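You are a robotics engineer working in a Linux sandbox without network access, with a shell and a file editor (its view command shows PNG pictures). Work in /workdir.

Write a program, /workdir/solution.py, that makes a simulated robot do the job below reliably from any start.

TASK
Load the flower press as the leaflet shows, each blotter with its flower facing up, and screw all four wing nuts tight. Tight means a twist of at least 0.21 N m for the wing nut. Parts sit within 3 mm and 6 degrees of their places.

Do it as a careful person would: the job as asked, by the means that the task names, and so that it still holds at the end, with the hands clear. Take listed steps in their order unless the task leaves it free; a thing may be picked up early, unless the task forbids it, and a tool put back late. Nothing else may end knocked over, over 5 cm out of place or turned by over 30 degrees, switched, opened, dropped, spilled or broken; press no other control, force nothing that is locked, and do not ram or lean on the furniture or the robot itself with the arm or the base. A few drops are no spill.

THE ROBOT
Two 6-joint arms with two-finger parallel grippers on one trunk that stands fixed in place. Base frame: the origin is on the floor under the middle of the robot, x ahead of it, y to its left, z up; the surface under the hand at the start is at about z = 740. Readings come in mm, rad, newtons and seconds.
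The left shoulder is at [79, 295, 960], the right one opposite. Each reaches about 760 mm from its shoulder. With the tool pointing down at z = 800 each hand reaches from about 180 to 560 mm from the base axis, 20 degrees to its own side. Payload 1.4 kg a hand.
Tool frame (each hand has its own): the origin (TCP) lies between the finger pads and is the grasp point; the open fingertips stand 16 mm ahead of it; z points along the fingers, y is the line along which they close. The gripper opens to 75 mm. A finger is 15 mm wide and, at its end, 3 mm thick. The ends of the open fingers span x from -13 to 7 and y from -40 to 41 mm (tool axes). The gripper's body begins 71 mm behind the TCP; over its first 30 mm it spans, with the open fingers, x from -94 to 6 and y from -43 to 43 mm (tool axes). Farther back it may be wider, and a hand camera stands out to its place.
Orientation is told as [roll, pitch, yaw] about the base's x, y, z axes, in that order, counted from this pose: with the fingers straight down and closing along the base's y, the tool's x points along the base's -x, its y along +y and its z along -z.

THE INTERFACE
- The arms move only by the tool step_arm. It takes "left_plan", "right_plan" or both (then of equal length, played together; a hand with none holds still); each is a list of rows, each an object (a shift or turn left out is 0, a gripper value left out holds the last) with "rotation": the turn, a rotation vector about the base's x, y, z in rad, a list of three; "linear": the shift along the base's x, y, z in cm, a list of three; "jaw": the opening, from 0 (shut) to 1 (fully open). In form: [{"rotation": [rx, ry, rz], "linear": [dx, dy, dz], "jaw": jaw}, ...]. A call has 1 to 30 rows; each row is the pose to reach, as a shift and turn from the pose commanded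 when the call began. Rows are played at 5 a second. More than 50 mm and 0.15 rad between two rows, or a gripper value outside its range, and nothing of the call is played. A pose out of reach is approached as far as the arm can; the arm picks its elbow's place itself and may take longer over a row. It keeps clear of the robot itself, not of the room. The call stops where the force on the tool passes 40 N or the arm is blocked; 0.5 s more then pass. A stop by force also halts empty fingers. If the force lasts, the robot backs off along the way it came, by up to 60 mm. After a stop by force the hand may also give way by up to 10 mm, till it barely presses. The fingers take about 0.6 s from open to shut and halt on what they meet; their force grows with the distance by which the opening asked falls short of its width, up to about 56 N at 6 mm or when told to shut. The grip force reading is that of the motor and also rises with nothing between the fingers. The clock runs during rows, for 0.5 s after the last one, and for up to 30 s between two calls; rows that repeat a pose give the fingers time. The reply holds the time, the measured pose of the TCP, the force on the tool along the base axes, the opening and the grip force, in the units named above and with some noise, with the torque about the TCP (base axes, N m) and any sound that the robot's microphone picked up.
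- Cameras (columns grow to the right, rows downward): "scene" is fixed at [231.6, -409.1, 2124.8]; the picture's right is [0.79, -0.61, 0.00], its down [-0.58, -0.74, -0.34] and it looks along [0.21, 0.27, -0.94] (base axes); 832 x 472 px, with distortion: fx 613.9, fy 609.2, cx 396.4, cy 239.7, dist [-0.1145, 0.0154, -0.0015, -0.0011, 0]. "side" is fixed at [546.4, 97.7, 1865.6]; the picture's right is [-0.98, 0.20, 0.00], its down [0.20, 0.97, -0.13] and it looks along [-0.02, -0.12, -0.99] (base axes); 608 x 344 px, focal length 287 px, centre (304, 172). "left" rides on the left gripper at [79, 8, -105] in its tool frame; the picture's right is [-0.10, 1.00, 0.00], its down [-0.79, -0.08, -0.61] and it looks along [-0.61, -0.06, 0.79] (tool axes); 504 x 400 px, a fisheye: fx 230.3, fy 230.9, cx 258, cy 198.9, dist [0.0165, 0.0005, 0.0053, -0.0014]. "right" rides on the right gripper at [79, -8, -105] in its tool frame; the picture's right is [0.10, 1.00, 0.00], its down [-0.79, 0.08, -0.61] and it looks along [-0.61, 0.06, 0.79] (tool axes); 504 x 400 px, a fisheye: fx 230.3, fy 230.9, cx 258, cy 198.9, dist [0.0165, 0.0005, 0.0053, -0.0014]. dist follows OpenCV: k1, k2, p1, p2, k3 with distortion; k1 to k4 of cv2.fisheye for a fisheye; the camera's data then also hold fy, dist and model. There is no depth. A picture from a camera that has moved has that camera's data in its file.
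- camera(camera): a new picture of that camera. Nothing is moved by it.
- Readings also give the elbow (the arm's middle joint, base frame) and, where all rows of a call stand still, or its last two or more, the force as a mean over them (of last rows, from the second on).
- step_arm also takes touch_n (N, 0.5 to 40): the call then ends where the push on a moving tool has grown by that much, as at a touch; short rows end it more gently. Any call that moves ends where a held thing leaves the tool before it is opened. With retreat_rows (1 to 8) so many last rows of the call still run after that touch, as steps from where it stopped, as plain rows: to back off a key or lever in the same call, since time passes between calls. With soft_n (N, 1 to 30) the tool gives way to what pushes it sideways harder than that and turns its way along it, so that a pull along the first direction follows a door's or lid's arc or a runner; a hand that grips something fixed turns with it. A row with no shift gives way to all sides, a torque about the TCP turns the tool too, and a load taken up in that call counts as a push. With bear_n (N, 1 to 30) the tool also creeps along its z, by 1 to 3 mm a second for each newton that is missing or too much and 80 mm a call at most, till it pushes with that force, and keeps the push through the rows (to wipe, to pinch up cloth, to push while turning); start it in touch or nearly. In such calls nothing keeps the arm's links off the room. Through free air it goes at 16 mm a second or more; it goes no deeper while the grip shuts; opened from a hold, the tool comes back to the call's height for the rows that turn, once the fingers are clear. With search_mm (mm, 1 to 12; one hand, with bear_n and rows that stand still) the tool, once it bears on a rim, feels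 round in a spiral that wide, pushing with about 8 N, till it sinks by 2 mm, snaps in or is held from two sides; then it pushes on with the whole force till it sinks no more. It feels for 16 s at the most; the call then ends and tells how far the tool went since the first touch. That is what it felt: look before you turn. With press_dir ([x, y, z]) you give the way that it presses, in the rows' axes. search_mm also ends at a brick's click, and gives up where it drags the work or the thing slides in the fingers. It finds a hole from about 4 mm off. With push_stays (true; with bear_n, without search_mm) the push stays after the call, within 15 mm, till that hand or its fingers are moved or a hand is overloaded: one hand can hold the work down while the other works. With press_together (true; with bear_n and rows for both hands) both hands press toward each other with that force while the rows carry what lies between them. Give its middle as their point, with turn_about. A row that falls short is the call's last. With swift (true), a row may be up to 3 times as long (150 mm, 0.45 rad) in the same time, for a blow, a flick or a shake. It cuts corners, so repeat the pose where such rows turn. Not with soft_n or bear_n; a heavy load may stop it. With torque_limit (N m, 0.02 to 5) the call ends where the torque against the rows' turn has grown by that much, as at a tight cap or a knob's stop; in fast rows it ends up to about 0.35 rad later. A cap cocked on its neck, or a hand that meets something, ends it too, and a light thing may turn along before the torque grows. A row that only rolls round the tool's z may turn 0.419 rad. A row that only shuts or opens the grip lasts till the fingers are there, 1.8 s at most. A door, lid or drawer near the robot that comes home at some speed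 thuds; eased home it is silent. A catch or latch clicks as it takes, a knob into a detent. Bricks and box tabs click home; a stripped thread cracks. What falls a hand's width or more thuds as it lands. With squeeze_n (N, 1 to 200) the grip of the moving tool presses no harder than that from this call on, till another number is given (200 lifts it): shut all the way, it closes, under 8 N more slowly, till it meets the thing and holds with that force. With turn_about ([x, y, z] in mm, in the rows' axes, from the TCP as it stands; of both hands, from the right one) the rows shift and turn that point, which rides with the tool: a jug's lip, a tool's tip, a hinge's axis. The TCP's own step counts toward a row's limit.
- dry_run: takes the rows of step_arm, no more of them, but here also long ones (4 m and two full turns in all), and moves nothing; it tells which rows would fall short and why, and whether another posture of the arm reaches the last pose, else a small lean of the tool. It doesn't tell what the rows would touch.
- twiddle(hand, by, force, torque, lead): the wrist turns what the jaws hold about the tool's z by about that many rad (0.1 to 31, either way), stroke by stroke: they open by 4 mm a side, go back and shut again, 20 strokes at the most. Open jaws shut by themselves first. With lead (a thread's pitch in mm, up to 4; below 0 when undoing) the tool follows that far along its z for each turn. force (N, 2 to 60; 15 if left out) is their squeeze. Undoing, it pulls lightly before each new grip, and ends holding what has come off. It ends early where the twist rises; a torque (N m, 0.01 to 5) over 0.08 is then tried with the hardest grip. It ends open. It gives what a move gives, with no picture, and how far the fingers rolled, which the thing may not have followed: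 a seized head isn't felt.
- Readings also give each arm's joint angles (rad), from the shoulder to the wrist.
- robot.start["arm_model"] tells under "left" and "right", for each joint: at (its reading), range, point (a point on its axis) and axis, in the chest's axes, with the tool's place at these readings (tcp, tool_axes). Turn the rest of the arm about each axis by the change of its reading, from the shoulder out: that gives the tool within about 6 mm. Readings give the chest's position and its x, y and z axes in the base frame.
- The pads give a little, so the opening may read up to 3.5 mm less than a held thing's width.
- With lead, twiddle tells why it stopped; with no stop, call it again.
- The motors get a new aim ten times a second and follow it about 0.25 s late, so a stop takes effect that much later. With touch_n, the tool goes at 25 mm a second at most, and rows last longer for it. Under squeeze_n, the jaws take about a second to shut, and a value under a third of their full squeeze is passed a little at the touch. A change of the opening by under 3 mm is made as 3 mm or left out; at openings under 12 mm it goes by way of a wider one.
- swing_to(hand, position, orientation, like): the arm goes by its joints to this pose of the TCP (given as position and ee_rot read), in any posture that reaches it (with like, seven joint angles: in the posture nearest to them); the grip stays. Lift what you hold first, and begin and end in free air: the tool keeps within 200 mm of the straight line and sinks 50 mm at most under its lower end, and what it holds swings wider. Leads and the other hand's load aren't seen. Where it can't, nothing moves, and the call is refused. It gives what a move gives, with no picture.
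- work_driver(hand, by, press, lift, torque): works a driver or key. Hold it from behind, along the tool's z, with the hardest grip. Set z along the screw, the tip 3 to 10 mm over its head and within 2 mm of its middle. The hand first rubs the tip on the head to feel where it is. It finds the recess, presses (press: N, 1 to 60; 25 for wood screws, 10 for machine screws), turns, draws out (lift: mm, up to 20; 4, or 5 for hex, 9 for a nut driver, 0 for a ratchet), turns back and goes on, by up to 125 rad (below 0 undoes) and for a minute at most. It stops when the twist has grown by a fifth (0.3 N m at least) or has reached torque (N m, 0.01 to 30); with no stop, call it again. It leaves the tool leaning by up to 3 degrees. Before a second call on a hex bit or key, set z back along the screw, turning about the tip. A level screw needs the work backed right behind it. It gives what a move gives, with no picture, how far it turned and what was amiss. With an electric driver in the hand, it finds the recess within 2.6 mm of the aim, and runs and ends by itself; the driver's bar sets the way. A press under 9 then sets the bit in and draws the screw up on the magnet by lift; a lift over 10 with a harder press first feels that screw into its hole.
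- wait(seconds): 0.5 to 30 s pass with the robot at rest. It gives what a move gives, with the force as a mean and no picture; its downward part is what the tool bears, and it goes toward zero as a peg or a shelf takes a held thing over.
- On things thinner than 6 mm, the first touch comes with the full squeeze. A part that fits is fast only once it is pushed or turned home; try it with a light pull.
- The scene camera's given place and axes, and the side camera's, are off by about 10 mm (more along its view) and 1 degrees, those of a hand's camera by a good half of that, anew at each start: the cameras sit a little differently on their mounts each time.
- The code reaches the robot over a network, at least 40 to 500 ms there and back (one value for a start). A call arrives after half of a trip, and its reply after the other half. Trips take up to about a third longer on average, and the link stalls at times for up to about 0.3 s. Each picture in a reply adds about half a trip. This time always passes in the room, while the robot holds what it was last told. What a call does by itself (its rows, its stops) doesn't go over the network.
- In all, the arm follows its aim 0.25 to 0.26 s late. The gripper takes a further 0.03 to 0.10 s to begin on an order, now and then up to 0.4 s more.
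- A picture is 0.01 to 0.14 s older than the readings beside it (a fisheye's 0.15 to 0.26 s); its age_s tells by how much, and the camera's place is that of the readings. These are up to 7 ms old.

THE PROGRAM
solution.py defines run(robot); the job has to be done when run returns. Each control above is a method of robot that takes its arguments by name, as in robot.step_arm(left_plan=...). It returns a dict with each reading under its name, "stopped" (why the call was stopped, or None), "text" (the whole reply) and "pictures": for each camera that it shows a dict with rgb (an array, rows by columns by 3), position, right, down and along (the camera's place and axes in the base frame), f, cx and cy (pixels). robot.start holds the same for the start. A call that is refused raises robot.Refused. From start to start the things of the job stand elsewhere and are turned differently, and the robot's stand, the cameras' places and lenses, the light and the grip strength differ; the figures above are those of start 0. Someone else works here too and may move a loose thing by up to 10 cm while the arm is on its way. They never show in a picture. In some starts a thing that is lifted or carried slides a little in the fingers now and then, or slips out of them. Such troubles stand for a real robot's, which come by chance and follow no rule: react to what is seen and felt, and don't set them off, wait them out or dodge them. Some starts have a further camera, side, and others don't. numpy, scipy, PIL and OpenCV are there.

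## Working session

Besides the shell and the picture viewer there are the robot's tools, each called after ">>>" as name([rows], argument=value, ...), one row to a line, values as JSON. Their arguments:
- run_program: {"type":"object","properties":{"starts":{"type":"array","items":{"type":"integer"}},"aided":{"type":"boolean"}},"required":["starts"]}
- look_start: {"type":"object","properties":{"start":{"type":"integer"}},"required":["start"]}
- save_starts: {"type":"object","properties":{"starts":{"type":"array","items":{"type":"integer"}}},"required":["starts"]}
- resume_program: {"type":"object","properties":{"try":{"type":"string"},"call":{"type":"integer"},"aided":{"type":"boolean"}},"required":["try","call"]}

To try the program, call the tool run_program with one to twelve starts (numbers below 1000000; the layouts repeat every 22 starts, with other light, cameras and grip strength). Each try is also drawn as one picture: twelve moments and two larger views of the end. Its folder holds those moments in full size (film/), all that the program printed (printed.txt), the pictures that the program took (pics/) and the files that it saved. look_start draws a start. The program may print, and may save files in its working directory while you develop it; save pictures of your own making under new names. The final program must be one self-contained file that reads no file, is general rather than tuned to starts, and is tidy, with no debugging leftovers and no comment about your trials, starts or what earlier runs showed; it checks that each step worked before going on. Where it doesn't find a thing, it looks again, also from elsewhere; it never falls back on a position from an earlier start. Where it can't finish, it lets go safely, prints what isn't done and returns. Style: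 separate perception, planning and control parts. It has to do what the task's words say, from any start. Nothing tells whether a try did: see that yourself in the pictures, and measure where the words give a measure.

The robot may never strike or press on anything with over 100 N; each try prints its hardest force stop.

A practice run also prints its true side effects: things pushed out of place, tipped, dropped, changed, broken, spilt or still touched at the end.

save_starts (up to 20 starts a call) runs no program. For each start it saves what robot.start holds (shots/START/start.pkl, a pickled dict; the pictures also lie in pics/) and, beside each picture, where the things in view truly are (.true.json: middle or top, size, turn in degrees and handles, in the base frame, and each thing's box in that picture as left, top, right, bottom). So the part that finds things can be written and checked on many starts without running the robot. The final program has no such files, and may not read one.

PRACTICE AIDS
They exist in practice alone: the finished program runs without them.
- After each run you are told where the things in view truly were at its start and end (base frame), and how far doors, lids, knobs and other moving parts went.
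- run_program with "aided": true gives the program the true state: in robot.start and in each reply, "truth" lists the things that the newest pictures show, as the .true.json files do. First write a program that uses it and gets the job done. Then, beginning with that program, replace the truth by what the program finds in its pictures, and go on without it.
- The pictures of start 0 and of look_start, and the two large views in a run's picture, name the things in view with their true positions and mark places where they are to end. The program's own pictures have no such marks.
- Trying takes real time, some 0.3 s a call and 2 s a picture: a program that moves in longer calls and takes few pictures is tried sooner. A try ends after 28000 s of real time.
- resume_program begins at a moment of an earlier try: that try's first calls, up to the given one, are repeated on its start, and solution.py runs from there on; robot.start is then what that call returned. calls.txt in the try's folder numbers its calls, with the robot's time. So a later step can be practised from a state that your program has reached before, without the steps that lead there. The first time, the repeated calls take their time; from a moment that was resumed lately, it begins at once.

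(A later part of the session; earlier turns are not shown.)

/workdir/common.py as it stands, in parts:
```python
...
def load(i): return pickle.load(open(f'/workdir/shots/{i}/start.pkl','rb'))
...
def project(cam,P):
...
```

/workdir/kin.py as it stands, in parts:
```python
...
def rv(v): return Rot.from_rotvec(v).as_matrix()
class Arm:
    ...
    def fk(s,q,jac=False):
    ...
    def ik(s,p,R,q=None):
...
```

>>> run_program(starts=[0], aided=true)

```text
start 0: the program ran to its end; ended at 13 s after 10 calls; force stops 0; side effects: none; picture: runs/004_start0/film.png
truly, at the start (base frame, mm): press base middle [537.0, 3.0, 774.0], turned -89.0 degrees; felt pad middle [538.0, 443.0, 756.0], turned -90.0 degrees; pink flower blotter middle [538.0, -331.0, 755.0], turned -90.0 degrees; felt pad middle [538.0, 377.0, 756.0], turned -90.0 degrees; yellow flower blotter middle [538.0, -265.0, 755.0], turned -90.0 degrees; press board middle [538.0, 179.0, 759.0], turned -90.0 degrees; felt pad middle [538.0, 311.0, 756.0], turned -90.0 degrees; blue flower blotter middle [538.0, -463.0, 755.0], turned -90.0 degrees; felt pad middle [538.0, 245.0, 756.0], turned -90.0 degrees; purple flower blotter middle [538.0, -397.0, 755.0], turned -90.0 degrees; press board middle [538.0, -199.0, 759.0], turned -90.0 degrees; brass washer middle [518.0, 124.0, 754.0], turned -90.0 degrees; brass washer middle [558.0, 124.0, 754.0], turned -90.0 degrees; brass washer middle [518.0, -144.0, 754.0], turned -90.0 degrees; brass washer middle [558.0, -144.0, 754.0], turned -90.0 degrees; wing nut middle [478.0, 124.0, 753.0], turned -90.0 degrees
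truly, at the end (base frame, mm): press base middle [537.0, 3.0, 774.0], turned -89.0 degrees; felt pad middle [538.0, 443.0, 756.0], turned -90.0 degrees; pink flower blotter middle [538.0, -331.0, 755.0], turned -90.0 degrees; felt pad middle [538.0, 377.0, 756.0], turned -90.0 degrees; yellow flower blotter middle [538.0, -265.0, 755.0], turned -90.0 degrees; press board middle [538.0, 179.0, 759.0], turned -90.0 degrees; felt pad middle [538.0, 311.0, 756.0], turned -90.0 degrees; blue flower blotter middle [538.0, -463.0, 755.0], turned -90.0 degrees; felt pad middle [538.0, 245.0, 756.0], turned -90.0 degrees; purple flower blotter middle [538.0, -397.0, 755.0], turned -90.0 degrees; press board middle [538.0, -199.0, 759.0], turned -90.0 degrees; brass washer middle [518.0, -144.0, 754.0], turned -90.0 degrees; brass washer middle [558.0, -144.0, 754.0], turned -90.0 degrees; wing nut middle [478.0, 124.0, 753.0], turned -90.0 degrees; wing nut middle [598.0, 124.0, 753.0], turned -90.0 degrees; wing nut middle [630.0, -121.0, 747.0], turned -97.0 degrees
ool's z of", 'chest position', 'chest axes', 'truth', 'pictures'] []
---
taken
['stopped', 'text', 'taken', 'truth', 'pictures'] ['left']
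---
clock: 10.9
left_position: [570.8, 14.1, 913.0]
left_ee_rot: [-0.043, -1.396, 0.037]
left_force: [-0.8, 1.1, 2.5]
left_torque: [0.01, 0.09, -0.01]
left_width: 74.9
left_grasp_force: 0.1
left_joint angles: [0.677, 0.693, 0.0, 1.812, -0.712, 2.229, 0.145]
left_elbow: [206.8, 182.1, 1163.0]
right_position: [272.3, -449.1, 961.3]
right_ee_rot: [-0.01, 0.003, -0.001]
right_force: [0.9, -1.1, -0.2]
right_torque: [0.04, -0.03, 0.01]
right_width: 75.0
right_grasp_force: 0.0
right_joint angles: [-0.52, 0.093, 0.0, 1.801, 1.243, 1.581, -0.518]
right_elbow: [99.0, -321.9, 1222.9]
left joints allow a turn about the tool's z of: [2.094, -1.92]
chest position: [0.1, -0.1, 960.1]
chest axes: [[1.0, 0.0, 0.0], [0.0, 1.0, 0.0], [0.0, 0.0, 1.0]]
['stopped', 'text', 'clock', 'left_position', 'left_ee_rot', 'left_force', 'left_torque', 'left_width', 'left_grasp_force', 'left_joint angles', 'left_elbow', 'right_position', 'right_ee_rot', 'right_force', 'right_torque', 'right_width', 'right_grasp_force', 'right_joint angles', 'right_elbow', "left joints allow a turn about the tool's z of", 'chest position', 'chest axes', 'truth', 'pictures'] []
---
taken
['stopped', 'text', 'taken', 'truth', 'pictures'] ['left']
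---
clock: 13.0
left_position: [570.4, 13.8, 913.1]
left_ee_rot: [-0.045, -1.394, 0.039]
left_force: [0.8, 0.7, 1.5]
left_mean force: [0.53, -0.37, 0.46]
left_torque: [0.01, 0.03, -0.02]
left_width: 74.9
left_grasp_force: 0.0
left_joint angles: [0.677, 0.693, 0.0, 1.813, -0.712, 2.229, 0.145]
left_elbow: [206.8, 182.1, 1163.0]
right_position: [272.4, -449.1, 961.3]
right_ee_rot: [-0.01, 0.003, -0.001]
right_force: [0.1, -0.6, -0.2]
right_mean force: [0.07, 0.21, 0.09]
right_torque: [0.0, -0.05, -0.03]
right_width: 75.0
right_grasp_force: 0.2
right_joint angles: [-0.52, 0.093, 0.0, 1.801, 1.243, 1.581, -0.518]
right_elbow: [99.0, -321.9, 1222.9]
chest position: [0.1, -0.1, 960.1]
chest axes: [[1.0, 0.0, 0.0], [0.0, 1.0, 0.0], [0.0, 0.0, 1.0]]
['stopped', 'text', 'clock', 'left_position', 'left_ee_rot', 'left_force', 'left_mean force', 'left_torque', 'left_width', 'left_grasp_force', 'left_joint angles', 'left_elbow', 'right_position', 'right_ee_rot', 'right_force', 'right_mean force', 'right_torque', 'right_width', 'right_grasp_force', 'right_joint angles', 'right_elbow', 'chest position', 'chest axes', 'truth', 'pictures'] []
---
```

```bash
cd /workdir; ls -R runs/004_start0 | head -60; head -c 3500 runs/004_start0/printed.txt; cat runs/004_start0/calls.txt | cut -c1-200; grep -n "left_position\|left_ee\|left_force" runs/004_start0/printed.txt | cut -c1-100
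```

```text
runs/004_start0:
calls.txt
film
film.png
log.pkl
pics
printed.txt
solution.py

runs/004_start0/film:
00_0s.png
01_0s.png
02_5s.png
03_5s.png
04_5s.png
05_5s.png
06_11s.png
07_11s.png
08_11s.png
09_11s.png
10_13s.png
11_13s.png

runs/004_start0/pics:
000_left.json
000_left.png
000_right.json
000_right.png
000_scene.json
000_scene.png
000_side.json
000_side.png
003_left.json
003_left.png
006_left.json
006_left.png
008_left.json
008_left.png
011_left.json
011_left.png
/workdir/runs/004_start0 ['.link', 'solution.py', 'printed.txt', 'pics'] True 3.13.15 (main, Aug  5 2026, 12:25:43) [GCC 15.3.0]
['Refused', 'start']
dict_keys(['stopped', 'text', 'clock', 'left_position', 'left_ee_rot', 'left_force', 'left_torque', 'left_width', 'left_grasp_force', 'left_joint angles', 'left_elbow', 'right_position', 'right_ee_rot', 'right_force', 'right_torque', 'right_width', 'right_grasp_force', 'right_joint angles', 'right_elbow', 'chest position', 'chest axes', 'truth', 'pictures', 'arm_model'])
left hand would fall short: row 4, 5 (row 4: joint 4 at its end (1 is at the shoulder); short by 74.0 mm and 0.0 rad; no clear posture reaches the last pose from here)
['stopped', 'text', 'left hand would fall short', 'truth', 'pictures'] []
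---
clock: 2.9
left_position: [516.7, 178.2, 850.4]
left_ee_rot: [-0.003, -0.196, 0.0]
left_force: [-6.5, 0.6, -0.4]
left_torque: [-0.01, 0.04, 0.06]
left_width: 75.0
left_grasp_force: 0.1
left_joint angles: [0.253, 0.859, 0.0, 1.103, 0.99, 1.614, 0.25]
left_elbow: [272.9, 245.2, 1133.0]
right_position: [272.4, -449.1, 961.3]
right_ee_rot: [-0.01, 0.003, -0.001]
right_force: [-0.3, -1.1, 0.1]
right_torque: [-0.02, 0.01, -0.03]
right_width: 75.0
right_grasp_force: 0.0
right_joint angles: [-0.52, 0.093, 0.0, 1.801, 1.243, 1.581, -0.518]
right_elbow: [99.0, -321.9, 1222.9]
left joints allow a turn about the tool's z of: [2.269, -1.745]
chest position: [0.1, -0.1, 960.1]
chest axes: [[1.0, 0.0, 0.0], [0.0, 1.0, 0.0], [0.0, 0.0, 1.0]]
['stopped', 'text', 'clock', 'left_position', 'left_ee_rot', 'left_force', 'left_torque', 'left_width', 'left_grasp_force', 'left_joint angles', 'left_elbow', 'right_position', 'right_ee_rot', 'right_force', 'right_torque', 'right_width', 'right_grasp_force', 'right_joint angles', 'right_elbow', "left joints allow a turn about the tool's z of", 'chest position', 'chest axes', 'truth', 'pictures'] []
---
2.1751585006713867
taken
['stopped', 'text', 'taken', 'truth', 'pictures'] ['left']
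---
2.871182680130005
clock: 5.2
left_position: [519.7, 125.8, 813.3]
left_ee_rot: [-0.011, -0.195, 0.0]
left_force: [-6.9, 2.9, -0.8]
left_torque: [-0.01, 0.01, -0.05]
left_width: 30.6
left_grasp_force: 0.0
left_joint angles: [0.351, 0.984, 0.0, 1.019, 0.949, 1.628, 0.344]
left_elbow: [285.1, 217.0, 1105.9]
right_position: [272.4, -449.1, 961.3]
right_ee_rot: [-0.01, 0.003, -0.001]
right_force: [-0.1, -0.7, -0.1]
right_torque: [0.02, -0.01, -0.01]
right_width: 75.0
right_grasp_force: 0.0
right_joint angles: [-0.52, 0.093, 0.0, 1.801, 1.243, 1.581, -0.518]
right_elbow: [99.0, -321.9, 1222.9]
left joints allow a turn about the tool's z of: [2.443, -1.745]
chest position: [0.1, -0.1, 960.1]
chest axes: [[1.0, 0.0, 0.0], [0.0, 1.0, 0.0], [0.0, 0.0, 1.0]]
['stopped', 'text', 'clock', 'left_position', 'left_ee_rot', 'left_force', 'left_torque', 'left_width', 'left_grasp_force', 'left_joint angles', 'left_elbow', 'right_position', 'right_ee_rot', 'right_force', 'right_torque', 'right_width', 'right_grasp_force', 'right_joint angles', 'right_elbow', "left joints allow a turn about the tool's z of", 'chest position', 'chest axes', 'truth', 'pictures'] []
---
taken
['stopped', 'text', 'taken', 'truth', 'pictures'] ['left']
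---
clock: 7.8
left_position: [517.2, 16.0, 864.0]
left_ee_rot: [0.002, -0.483, -0.009]
left_force: [-3.8, 2.5, -2.3]
left_torque: [-0.04, -0.04, -0.03]
left_width: 0.0
left_grasp_force: 38.4
left_joint angles: [0.595, 0.892, 0.0, 1.023, 0.817, 1.833, 0.532]
left_elbow1 0.2 s dry_run
2 2.9 s step_arm
3 3.1 s camera
4 5.2 s step_arm
5 5.4 s camera
6 7.8 s step_arm
7 8.1 s camera
8 10.9 s step_arm
9 11.1 s camera
10 13.0 s wait
3:dict_keys(['stopped', 'text', 'clock', 'left_position', 'left_ee_rot', 'left_force', 'left_torque'
8:left_position: [516.7, 178.2, 850.4]
9:left_ee_rot: [-0.003, -0.196, 0.0]
10:left_force: [-6.5, 0.6, -0.4]
27:['stopped', 'text', 'clock', 'left_position', 'left_ee_rot', 'left_force', 'left_torque', 'left_w
35:left_position: [519.7, 125.8, 813.3]
36:left_ee_rot: [-0.011, -0.195, 0.0]
37:left_force: [-6.9, 2.9, -0.8]
54:['stopped', 'text', 'clock', 'left_position', 'left_ee_rot', 'left_force', 'left_torque', 'left_w
60:left_position: [517.2, 16.0, 864.0]
61:left_ee_rot: [0.002, -0.483, -0.009]
62:left_force: [-3.8, 2.5, -2.3]
79:['stopped', 'text', 'clock', 'left_position', 'left_ee_rot', 'left_force', 'left_torque', 'left_w
85:left_position: [570.8, 14.1, 913.0]
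86:left_ee_rot: [-0.043, -1.396, 0.037]
87:left_force: [-0.8, 1.1, 2.5]
104:['stopped', 'text', 'clock', 'left_position', 'left_ee_rot', 'left_force', 'left_torque', 'left_
110:left_position: [570.4, 13.8, 913.1]
111:left_ee_rot: [-0.045, -1.394, 0.039]
112:left_force: [0.8, 0.7, 1.5]
130:['stopped', 'text', 'clock', 'left_position', 'left_ee_rot', 'left_force', 'left_mean force', 'l
```

```bash
cd /workdir; python3 - <<'E'
import cv2,numpy as np
ims=[cv2.resize(cv2.imread(f'runs/004_start0/pics/{n}_left.png'),None,fx=1.9,fy=1.9,interpolation=cv2.INTER_CUBIC) for n in ('003','006','008','011')]
cv2.imwrite('v/a.png',np.vstack([np.hstack(ims[:2]),np.hstack(ims[2:])]))
E
```

```text
(no output)
```

View /workdir/v/a.png

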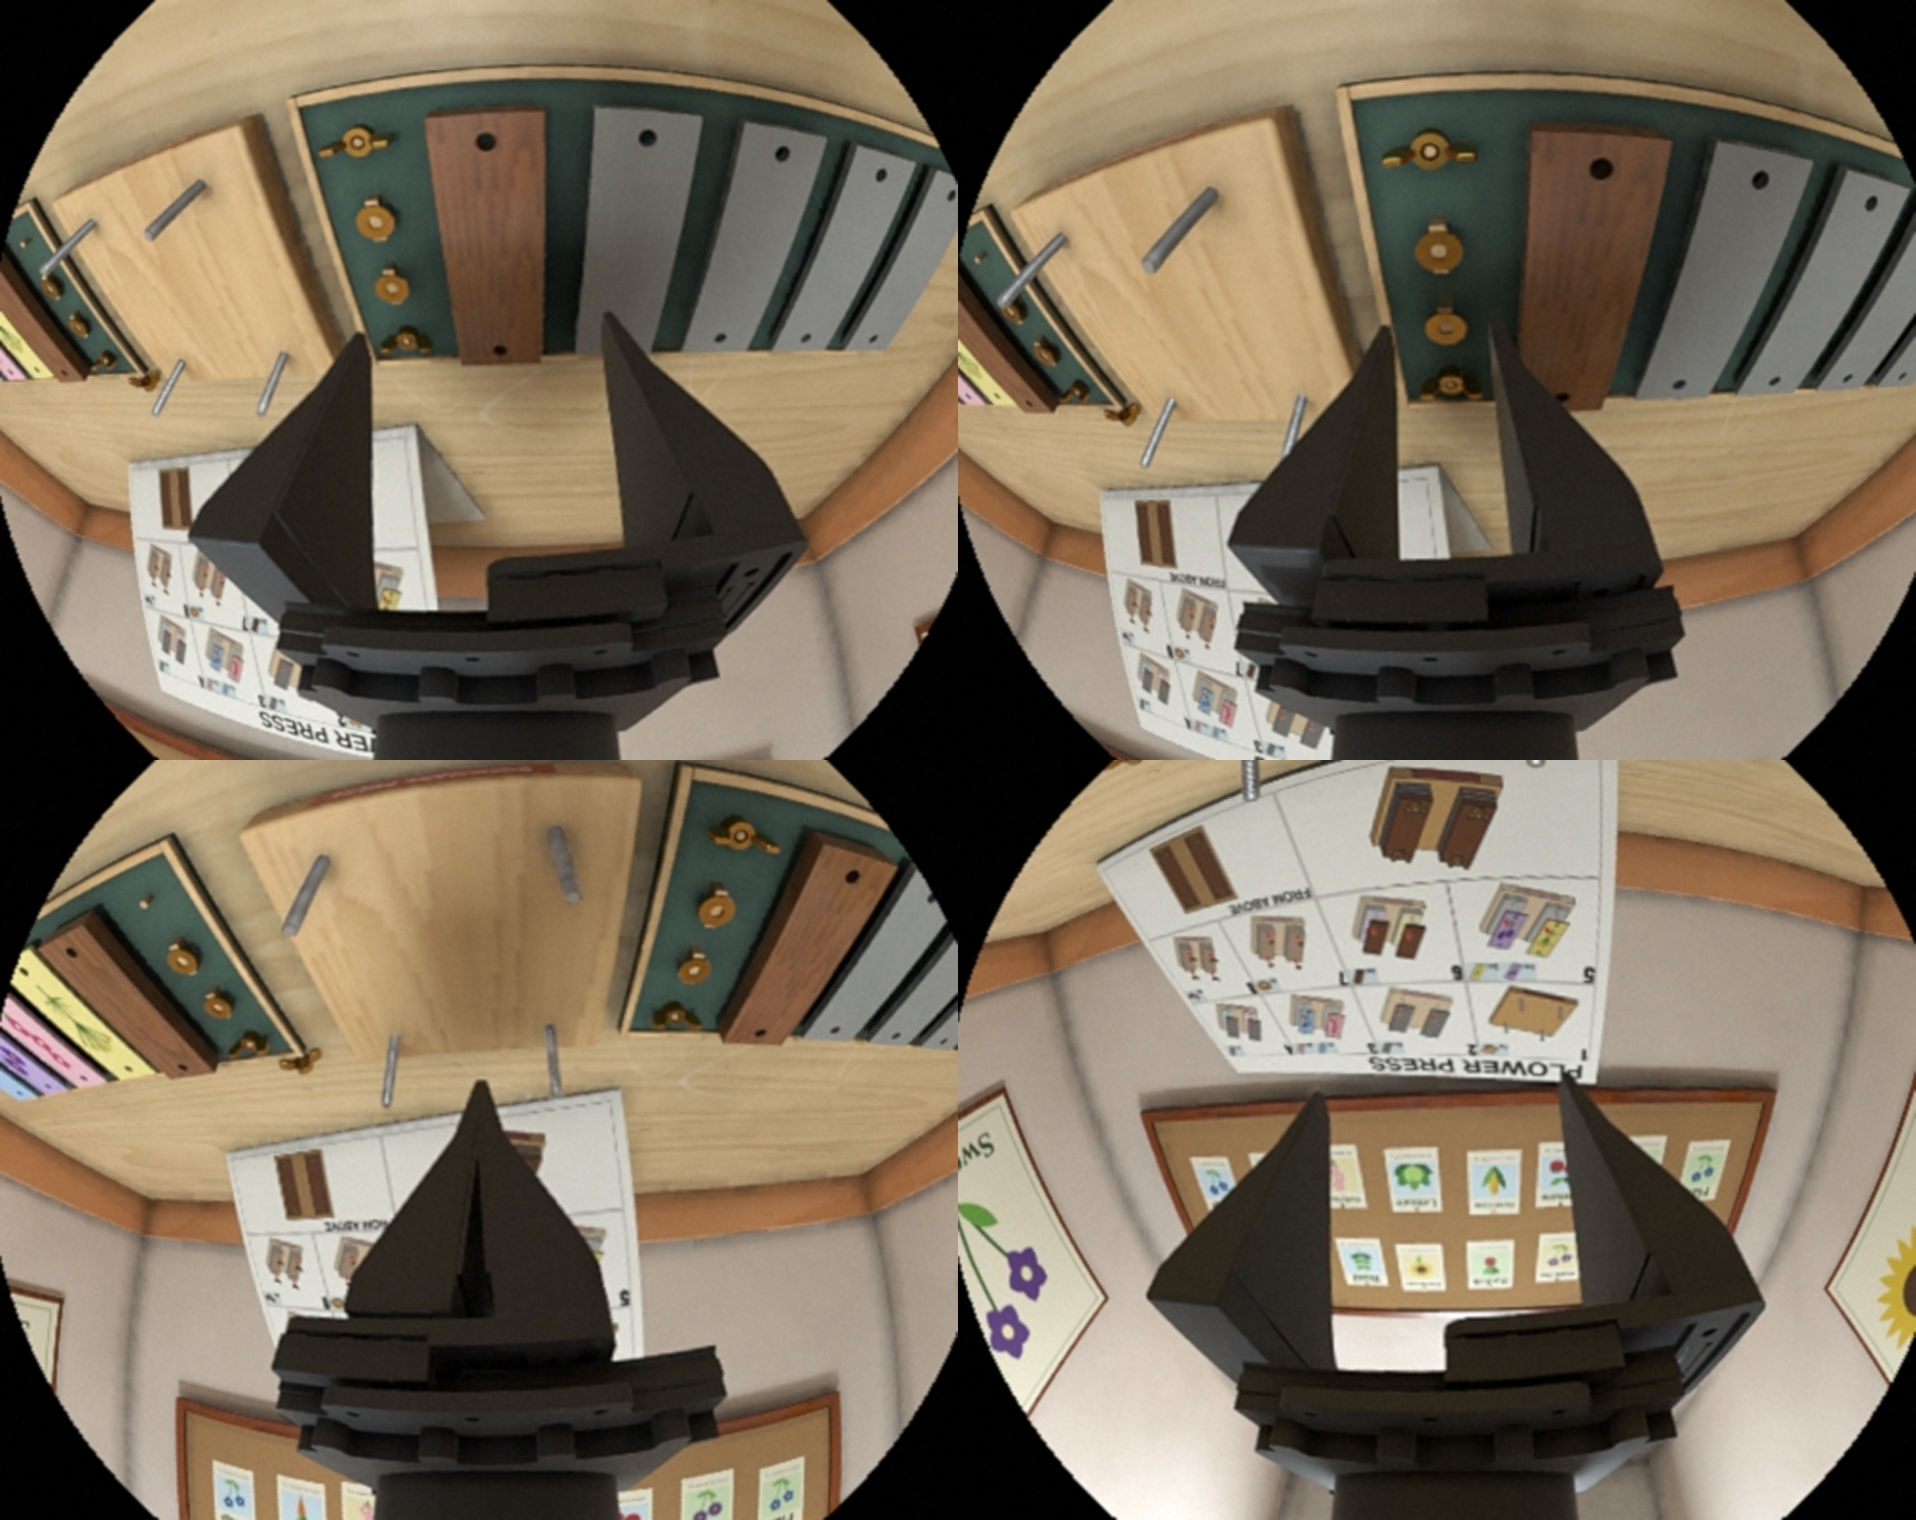

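```bash
cd /workdir
cat > solution.py <<'E'
import sys; sys.path.insert(0,'/workdir')
import numpy as np, pickle
from kin import *
D=np.diag([-1,1,-1.])
def rot(e): return Rot.from_euler('xyz',e).as_matrix()@D
def run(robot):
    S=robot.start; rng=np.random.default_rng(1)
    arms={h:Arm(S['arm_model'][h],np.array([0,0,960.])) for h in ('left','right')}
    cmd={h:(np.array(S[h+'_position']),rot(S[h+'_ee_rot'])) for h in arms}
    log=[]
    base=[t for t in S['truth'] if t['name']=='press base'][0]['centre']
    def go(h,p,R,jaw):
        p0,R0=cmd[h]; w=Rot.from_matrix(R@R0.T).as_rotvec(); d=p-p0
        n=int(max(3,np.ceil(np.linalg.norm(d)/30),np.ceil(np.linalg.norm(w)/0.14)))
        rows=[{'linear':(d*i/n/10).tolist(),'rotation':(w*i/n).tolist(),'jaw':jaw} for i in list(range(1,n+1))+[n]]
        r=robot.step_arm(**{h+'_plan':rows}); cmd[h]=(p,R)
        if r['stopped']: print(r['stopped'])
        return r
    for h,sg in (('left',1),('right',-1)):
        home=cmd[h]
        k=0
        while k<36:
            p=np.array([rng.uniform(base[0]-190,base[0]+40),base[1]+sg*rng.uniform(-30,380),rng.uniform(835,900)])
            az=np.arctan2(p[1]-sg*300,p[0]-60)
            tilt=rng.uniform(-0.1,0.4)
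            R=rv(np.array([np.sin(az),-np.cos(az),0])*tilt)@rv([0,0,az*0.5+rng.uniform(-1,1)*(1.3 if k%3==0 else 0.4)])@D
            q,e=arms[h].ik(p,R)
            if e>0.5 or q[3]<0.45 or abs(q[4])>1.5 or abs(q[6])>1.95: continue
            k+=1
            jaw=float(rng.choice([0,0.25,0.45,0.62,0.8,1.0]))
            r=go(h,p,R,jaw); c=robot.camera(camera=h)
            log.append(dict(h=h,cmd=cmd[h],r=r,pic=c['pictures'][h]))
            if k%6==0:
                for j in range(4):
                    r=go(h,cmd[h][0]+rng.normal(size=3)*3,cmd[h][1],jaw); c=robot.camera(camera=h)
                    log.append(dict(h=h,cmd=cmd[h],r=r,pic=c['pictures'][h]))
        go(h,cmd[h][0]+[-60,0,40],rv([0,-0.3,0])@D,1.0)
        go(h,np.array([300,sg*430,930.]),D,1.0)
    pickle.dump((S,log),open('log.pkl','wb'))
E
```

```text
(no output)
```

>>> run_program(starts=[6,0,8], aided=true)

```text
start 6: the program ran to its end; ended at 244 s after 244 calls; force stops 0; side effects: none; picture: runs/005_start6/film.png
truly, at the start (base frame, mm): press base middle [551.0, -10.0, 774.0], turned -95.0 degrees; felt pad middle [545.0, 445.0, 756.0], turned -88.0 degrees; pink flower blotter middle [538.0, -331.0, 755.0], turned -90.0 degrees; felt pad middle [547.0, 379.0, 756.0], turned -88.0 degrees; yellow flower blotter middle [538.0, -265.0, 755.0], turned -90.0 degrees; press board middle [553.0, 181.0, 759.0], turned -88.0 degrees; felt pad middle [549.0, 313.0, 756.0], turned -88.0 degrees; blue flower blotter middle [538.0, -463.0, 755.0], turned -90.0 degrees; felt pad middle [551.0, 247.0, 756.0], turned -88.0 degrees; purple flower blotter middle [538.0, -397.0, 755.0], turned -90.0 degrees; press board middle [538.0, -199.0, 759.0], turned -90.0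 degrees; brass washer middle [534.0, 125.0, 754.0], turned -88.0 degrees; brass washer middle [574.0, 126.0, 754.0], turned -88.0 degrees; brass washer middle [518.0, -144.0, 754.0], turned -90.0 degrees; brass washer middle [558.0, -144.0, 754.0], turned -90.0 degrees; wing nut middle [494.0, 124.0, 753.0], turned -88.0 degrees
truly, at the end (base frame, mm): press base middle [551.0, -10.0, 774.0], turned -95.0 degrees; felt pad middle [545.0, 445.0, 756.0], turned -88.0 degrees; pink flower blotter middle [538.0, -331.0, 755.0], turned -90.0 degrees; felt pad middle [547.0, 379.0, 756.0], turned -88.0 degrees; yellow flower blotter middle [538.0, -265.0, 755.0], turned -90.0 degrees; press board middle [553.0, 181.0, 759.0], turned -88.0 degrees; felt pad middle [549.0, 313.0, 756.0], turned -88.0 degrees; blue flower blotter middle [538.0, -463.0, 755.0], turned -90.0 degrees; felt pad middle [551.0, 247.0, 756.0], turned -88.0 degrees; purple flower blotter middle [538.0, -397.0, 755.0], turned -90.0 degrees; press board middle [538.0, -199.0, 759.0], turned -90.0 degrees; brass washer middle [534.0, 125.0, 754.0], turned -88.0 degrees; brass washer middle [574.0, 126.0, 754.0], turned -88.0 degrees; brass washer middle [518.0, -144.0, 754.0], turned -90.0 degrees; brass washer middle [558.0, -144.0, 754.0], turned -90.0 degrees; wing nut middle [494.0, 124.0, 753.0], turned -88.0 degrees

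start 0: the program ran to its end; ended at 293 s after 244 calls; force stops 0; side effects: none; picture: runs/005_start0/film.png
truly, at the start (base frame, mm): press base middle [537.0, 3.0, 774.0], turned -89.0 degrees; felt pad middle [538.0, 443.0, 756.0], turned -90.0 degrees; pink flower blotter middle [538.0, -331.0, 755.0], turned -90.0 degrees; felt pad middle [538.0, 377.0, 756.0], turned -90.0 degrees; yellow flower blotter middle [538.0, -265.0, 755.0], turned -90.0 degrees; press board middle [538.0, 179.0, 759.0], turned -90.0 degrees; felt pad middle [538.0, 311.0, 756.0], turned -90.0 degrees; blue flower blotter middle [538.0, -463.0, 755.0], turned -90.0 degrees; felt pad middle [538.0, 245.0, 756.0], turned -90.0 degrees; purple flower blotter middle [538.0, -397.0, 755.0], turned -90.0 degrees; press board middle [538.0, -199.0, 759.0], turned -90.0 degrees; brass washer middle [518.0, 124.0, 754.0], turned -90.0 degrees; brass washer middle [558.0, 124.0, 754.0], turned -90.0 degrees; brass washer middle [518.0, -144.0, 754.0], turned -90.0 degrees; brass washer middle [558.0, -144.0, 754.0], turned -90.0 degrees; wing nut middle [478.0, 124.0, 753.0], turned -90.0 degrees
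truly, at the end (base frame, mm): press base middle [537.0, 3.0, 774.0], turned -89.0 degrees; felt pad middle [538.0, 443.0, 756.0], turned -90.0 degrees; pink flower blotter middle [538.0, -331.0, 755.0], turned -90.0 degrees; felt pad middle [538.0, 377.0, 756.0], turned -90.0 degrees; yellow flower blotter middle [538.0, -265.0, 755.0], turned -90.0 degrees; press board middle [538.0, 179.0, 759.0], turned -90.0 degrees; felt pad middle [538.0, 311.0, 756.0], turned -90.0 degrees; blue flower blotter middle [538.0, -463.0, 755.0], turned -90.0 degrees; felt pad middle [538.0, 245.0, 756.0], turned -90.0 degrees; purple flower blotter middle [538.0, -397.0, 755.0], turned -90.0 degrees; press board middle [538.0, -199.0, 759.0], turned -90.0 degrees; brass washer middle [518.0, 124.0, 754.0], turned -90.0 degrees; brass washer middle [558.0, 124.0, 754.0], turned -90.0 degrees; brass washer middle [518.0, -144.0, 754.0], turned -90.0 degrees; brass washer middle [558.0, -144.0, 754.0], turned -90.0 degrees; wing nut middle [478.0, 124.0, 753.0], turned -90.0 degrees

start 8: the program ran to its end; ended at 250 s after 244 calls; force stops 0; side effects: none; picture: runs/005_start8/film.png
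truly, at the start (base frame, mm): press base middle [528.0, 2.0, 774.0], turned -90.0 degrees; felt pad middle [538.0, 443.0, 756.0], turned -90.0 degrees; pink flower blotter middle [547.0, -332.0, 755.0], turned -98.0 degrees; felt pad middle [538.0, 377.0, 756.0], turned -90.0 degrees; yellow flower blotter middle [556.0, -267.0, 755.0], turned -98.0 degrees; press board middle [538.0, 179.0, 759.0], turned -90.0 degrees; felt pad middle [538.0, 311.0, 756.0], turned -90.0 degrees; blue flower blotter middle [529.0, -463.0, 755.0], turned -98.0 degrees; felt pad middle [538.0, 245.0, 756.0], turned -90.0 degrees; purple flower blotter middle [538.0, -397.0, 755.0], turned -98.0 degrees; press board middle [564.0, -201.0, 759.0], turned -98.0 degrees; brass washer middle [518.0, 124.0, 754.0], turned -90.0 degrees; brass washer middle [558.0, 124.0, 754.0], turned -90.0 degrees; brass washer middle [552.0, -144.0, 754.0], turned -98.0 degrees; brass washer middle [592.0, -149.0, 754.0], turned -98.0 degrees; wing nut middle [478.0, 124.0, 753.0], turned -90.0 degrees
truly, at the end (base frame, mm): press base middle [528.0, 2.0, 774.0], turned -90.0 degrees; felt pad middle [538.0, 443.0, 756.0], turned -90.0 degrees; pink flower blotter middle [547.0, -332.0, 755.0], turned -98.0 degrees; felt pad middle [538.0, 377.0, 756.0], turned -90.0 degrees; yellow flower blotter middle [556.0, -267.0, 755.0], turned -98.0 degrees; press board middle [538.0, 179.0, 759.0], turned -90.0 degrees; felt pad middle [538.0, 311.0, 756.0], turned -90.0 degrees; blue flower blotter middle [529.0, -463.0, 755.0], turned -98.0 degrees; felt pad middle [538.0, 245.0, 756.0], turned -90.0 degrees; purple flower blotter middle [538.0, -397.0, 755.0], turned -98.0 degrees; press board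 middle [564.0, -201.0, 759.0], turned -98.0 degrees; brass washer middle [518.0, 124.0, 754.0], turned -90.0 degrees; brass washer middle [558.0, 124.0, 754.0], turned -90.0 degrees; brass washer middle [552.0, -144.0, 754.0], turned -98.0 degrees; brass washer middle [592.0, -149.0, 754.0], turned -98.0 degrees; wing nut middle [478.0, 124.0, 753.0], turned -90.0 degrees
```

```bash
ls /workdir/runs
```

```text
003_start11
004_start0
005_start0
005_start6
005_start8
```

```bash
cd /workdir; ls -l --time-style=full-iso runs/005_start*/{solution.py,log.pkl}; df -h . | tail -1; cat > a1.py <<'E'
from common import *
from kin import *
np.set_printoptions(precision=2,suppress=True,linewidth=160)
D=np.diag([-1,1,-1.])
def rot(e): return Rot.from_euler('xyz',e).as_matrix()@D
S,log=pickle.load(open('runs/005_start6/log.pkl','rb'))
arms={h:Arm(S['arm_model'][h],np.array([0,0,960.])) for h in ('left','right')}
qp=None
for L in log[:24]:
    h=L['h']; r=L['r']; q=np.array(r[h+'_joint angles']); p,R=arms[h].fk(q)
    pr=np.array(r[h+'_position']); Rr=rot(r[h+'_ee_rot'])
    qc,_=arms[h].ik(*L['cmd'],q); qm,_=arms[h].ik(pr,Rr,q)
    c=L['pic']; cp=Rr.T@(c['position']-pr)
    idx=[0,1,3,4,5,6]
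    print(p-pr,Rot.from_matrix(R@Rr.T).as_rotvec()*1000,'cam',cp,'lag',((qc-qm)*1000)[idx].round(1), None if qp is None else ((qm-qp)*1000)[idx].round(0)); qp=qm
E
python3 a1.py
```

```text
-rw-r--r-- 1 agent agent 76164019 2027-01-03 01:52:29.556189933 +0000 runs/005_start0/log.pkl
-rw-r--r-- 1 agent agent     2001 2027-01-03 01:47:33.807035540 +0000 runs/005_start0/solution.py
-rw-r--r-- 1 agent agent 76164052 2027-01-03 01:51:57.308188573 +0000 runs/005_start6/log.pkl
-rw-r--r-- 1 agent agent     2001 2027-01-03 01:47:33.430860491 +0000 runs/005_start6/solution.py
-rw-r--r-- 1 agent agent 76163684 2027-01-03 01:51:59.572188669 +0000 runs/005_start8/log.pkl
-rw-r--r-- 1 agent agent     2001 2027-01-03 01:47:33.591037386 +0000 runs/005_start8/solution.py
/dev/vda        252G  1.9G   80G   3% /
[ 0.24 -0.11  0.36] [ 1.27 -0.14 -0.77] cam [  80.42    7.3  -104.67] lag [-0.6 11.  -9.6  3.4  1.  -4.9] None
[ 0.22 -0.1   0.34] [ 1.33 -0.72  0.31] cam [  80.53    7.09 -105.01] lag [  7.4  21.3 -30.9  16.7  -1.5   5.8] [  485.   599. -1236.   957.   -19.   655.]
[ 0.4  -0.16 -0.12] [-1.85 -0.01  0.01] cam [  80.37    7.24 -104.54] lag [  1.7 -11.3  12.4  -6.2  -1.4   4.8] [  11. -454.  985. -498.   -1.  226.]
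[-0.02  0.29  0.07] [ 2.03 -1.4  -0.63] cam [  80.85    6.89 -104.44] lag [  4.  -10.9  18.6 -12.   -1.6  -0. ] [-594.  -94.  -69.  -68.    1. -363.]
[0.48 0.05 0.27] [ 0.2  -2.35 -0.67] cam [  80.44    7.12 -104.86] lag [  3.9   9.8 -17.6  13.7   1.    2.5] [ 796.  266. -439.  268.   -2.  -18.]
[0.02 0.02 0.25] [-0.98 -0.65 -1.42] cam [  80.5     7.35 -104.87] lag [ 2.1 -1.4 11.6 -9.6  1.7  6.1] [ -18.   91.  -72. -182.  -12.  353.]
[0.14 0.11 0.06] [ 0.25  0.16 -0.61] cam [  80.4     7.47 -104.74] lag [ 2.9  5.2  2.2 -3.5  4.   4.2] [ 4.  2. -5. -1. -1.  6.]
[ 0.19  0.28 -0.41] [ 1.76 -0.12 -1.02] cam [  80.61    7.39 -104.85] lag [ 2.5  5.2  6.3 -5.9  5.   3. ] [-0.  1. -0. -3. -1.  1.]
[0.4  0.3  0.25] [ 0.37 -0.97  1.39] cam [  80.42    7.23 -105.02] lag [-0.3  1.8  4.4 -4.1  3.  -1. ] [-4.  3. -0.  1. -0. -2.]
[0.21 0.15 0.48] [ 0.51 -0.97  1.93] cam [  80.55    6.96 -104.72] lag [-0.5 -8.7 -0.2 -1.9  3.2 -0.7] [ -0.  -8.  43. -23.  -0.  -1.]
[-0.07 -0.24  0.24] [-0.82 -0.46  0.1 ] cam [  80.54    7.04 -104.64] lag [  2.6 -11.8  11.   -1.1   0.3  -0.1] [-644. -770. 1069. -320.   19. -446.]
[ 0.24 -0.16 -0.01] [-0.3  -0.34 -0.63] cam [  80.53    7.31 -104.74] lag [ 0.3  0.2  4.8 -3.3  1.8  1.1] [274. -11.  41. -13.  -3.  31.]
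[-0.13 -0.3   0.21] [-0.05 -0.71 -1.27] cam [  80.73    7.34 -104.86] lag [-1.6  0.4  0.5  0.5  2.9 -3.3] [  -9.  109. -135.  -37.    5. -100.]
[ 0.21 -0.09 -0.05] [-1.3   0.11 -0.62] cam [  80.31    7.49 -105.19] lag [-1.4  2.9 -0.8  3.8  0.4 -5.5] [ -186.   786. -1284.   645.     6.  -457.]
[-0.47 -0.3  -0.17] [2.03 0.2  0.05] cam [  80.52    7.05 -104.99] lag [ 1.9 -5.5 -1.8  5.6  7.   6.2] [ 445. -527. 1055. -536.  -19.  592.]
[ 0.21 -0.33  0.3 ] [-2.24 -0.5   0.29] cam [  80.61    7.27 -104.87] lag [ 2.7  4.  -0.8 -0.1 -4.7 -0.1] [ 108.  220. -373.  441.   14.  403.]
[-0.24 -0.41 -0.14] [-1.44  0.12 -1.71] cam [  80.73    7.35 -104.97] lag [ 2.7  3.6 -0.2 -0.4 -4.8 -0.1] [  8.  10. -21.  11.  -0.   8.]
[-0.16 -0.26  0.55] [-0.53  0.14 -1.58] cam [  80.43    7.43 -104.88] lag [ 0.3 -6.9  2.7 -2.2 -3.9 -2.3] [ 0. -2. 19. -8. -1. -0.]
[-0.3   0.29 -0.45] [0.56 0.82 0.43] cam [  80.49    7.25 -104.53] lag [-3.2 -8.6  2.9 -2.6 -3.  -5.8] [-6. -1.  0.  3. -0. -6.]
[0.13 0.18 0.52] [0.05 0.95 0.42] cam [  80.27    7.17 -105.09] lag [ 3.4 -4.4 -6.8  4.8 -4.1  0.8] [ 6. -7. -6. 12.  0.  6.]
[ 0.59 -0.41  0.54] [-1.31 -1.39 -0.31] cam [  80.53    7.03 -105.  ] lag [ 1.8 11.2 -7.9  1.8 -2.1 -0.3] [  18.   21.   10. -370.  -24.  401.]
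[-0.05 -0.19 -0.07] [-0.01 -0.85 -0.28] cam [  80.67    7.13 -104.74] lag [  4.4   3.7 -16.8   7.1   1.7  -1.3] [-259.  -36.  -46.  246.   13. -552.]
[ 0.03  0.35 -0.07] [ 0.24  0.27 -0.47] cam [  80.47    7.18 -104.92] lag [  0.7  -9.6  23.2 -13.5   2.5  -3.1] [-287.  474. -801.  325.    3. -303.]
[-0.06 -0.21  0.35] [ 1.7  -0.52 -0.51] cam [  80.44    7.1  -104.85] lag [ 4.1  0.8 -8.2  3.2  2.9  4.3] [ 431. -426.  815. -317.   -4.  489.]
```

```bash
cd /workdir; cat > a2.py <<'E'
from common import *
from kin import *
np.set_printoptions(precision=2,suppress=True,linewidth=160)
D=np.diag([-1,1,-1.])
def rot(e): return Rot.from_euler('xyz',e).as_matrix()@D
for h in ('left','right'):
    P=[];W=[];crops=[]
    for i in range(40):
        s=load(i); c=s['pictures'][h]; R=rot(s[h+'_ee_rot']); p=np.array(s[h+'_position'])
        P.append(R.T@(c['position']-p)); Rc=R.T@np.array([c['right'],c['down'],c['along']]).T; W.append(Rot.from_matrix(Rc))
        if i<16:
            im=c['rgb'][150:230,150:350,::-1].copy(); im=cv2.resize(im,None,fx=2,fy=2,interpolation=cv2.INTER_CUBIC)
            im[40,:]=(0,0,255); im[:,70]=(0,0,255); im[:,330]=(0,0,255); crops.append(im)
    P=np.array(P); m=Rot.concatenate(W).mean()
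    print(h,P.mean(0),P.std(0),m.as_matrix().T.round(4).tolist(),np.degrees(np.array([(w*m.inv()).as_rotvec() for w in W])).std(0))
    print(P[:8])
    cv2.imwrite(f'v/{h}.png',np.vstack([np.hstack(crops[k:k+4]) for k in range(0,16,4)]))
E
python3 a2.py
```

```text
left [  80.56    7.18 -104.81] [0.19 0.18 0.19] [[-0.0974, 0.9952, -0.0001], [-0.7871, -0.0771, -0.612], [-0.6091, -0.0595, 0.7909]] [0.05 0.07 0.06]
[[  80.52    7.28 -104.83]
 [  80.28    7.21 -105.01]
 [  80.43    7.08 -105.03]
 [  80.62    7.29 -104.82]
 [  80.28    7.02 -104.73]
 [  80.49    7.44 -104.56]
 [  80.49    7.53 -104.6 ]
 [  80.21    7.05 -104.79]]
right [  79.8    -8.55 -105.57] [0.56 0.16 0.53] [[0.0975, 0.9952, -0.0002], [-0.7871, 0.077, -0.612], [-0.609, 0.0598, 0.7909]] [0.05 0.07 0.06]
[[  79.51   -8.34 -105.96]
 [  79.79   -8.67 -105.77]
 [  79.71   -8.57 -105.68]
 [  80.03   -8.57 -105.61]
 [  79.64   -8.67 -105.5 ]
 [  79.8    -8.73 -105.74]
 [  79.58   -8.43 -105.79]
 [  80.16   -8.88 -105.89]]
```

View /workdir/v/right.png

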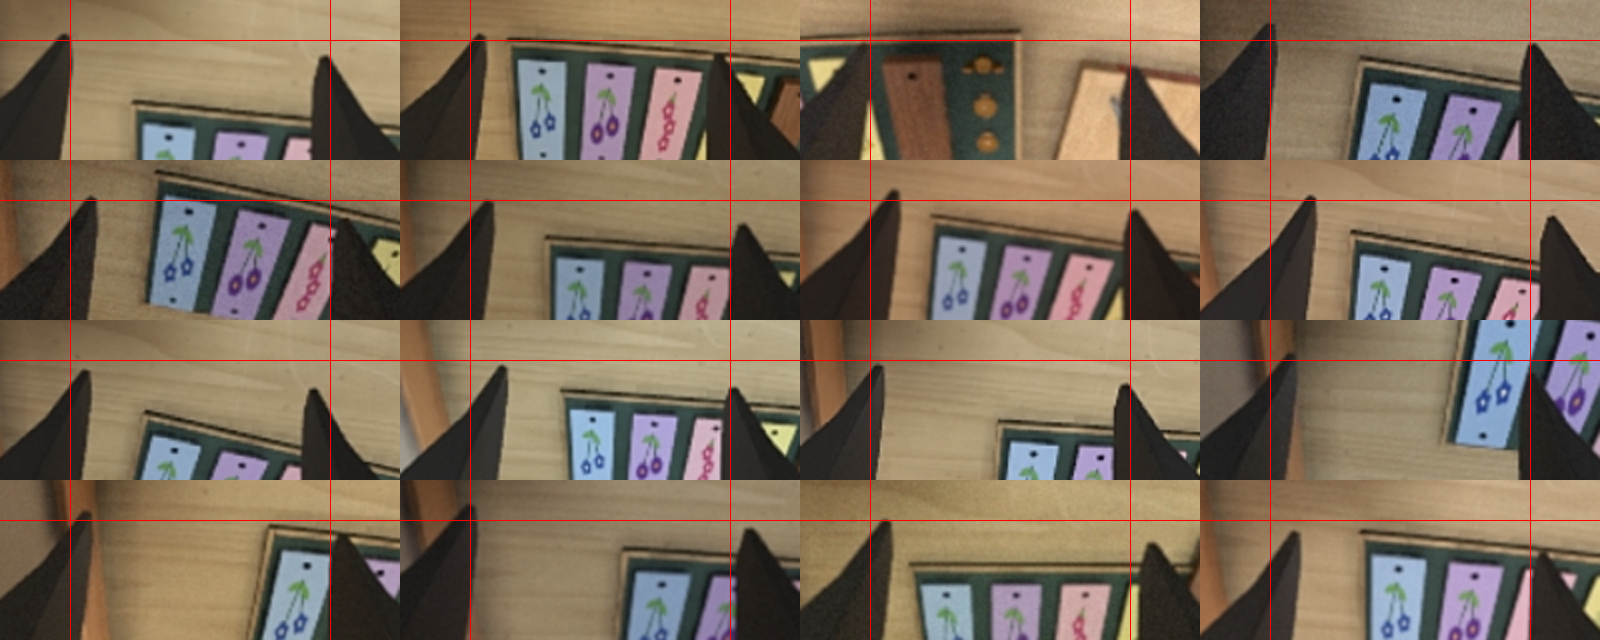

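```bash
cd /workdir; cat > a3.py <<'E'
from common import *
from kin import *
import sys
from scipy.optimize import least_squares
np.set_printoptions(precision=2,suppress=True,linewidth=160)
S,log=pickle.load(open('runs/005_start0/log.pkl','rb'))
ims=[]
for k in (3,11,14,20,63,75):
    L=log[k]; c=L['pic']; im=cv2.resize(c['rgb'][...,::-1],None,fx=1.3,fy=1.3,interpolation=cv2.INTER_CUBIC)
    for t in S['truth']:
        if t['size'][1]==140:
            C=np.array(t['centre']); z=t['foot_top_z'][1]
            for dx,dy in ((58,0),(-58,0),(70,23),(70,-23),(-70,23),(-70,-23)):
                u=(project(c,[C[0]+dx,C[1]+dy,z])+.5)*1.3-.5; cv2.circle(im,tuple(u.round().astype(int)),2,(0,0,255),-1)
    ims.append(im)
cv2.imwrite('v/a.png',np.vstack([np.hstack(ims[:3]),np.hstack(ims[3:])]))
E
python3 a3.py
```

```text
(no output)
```

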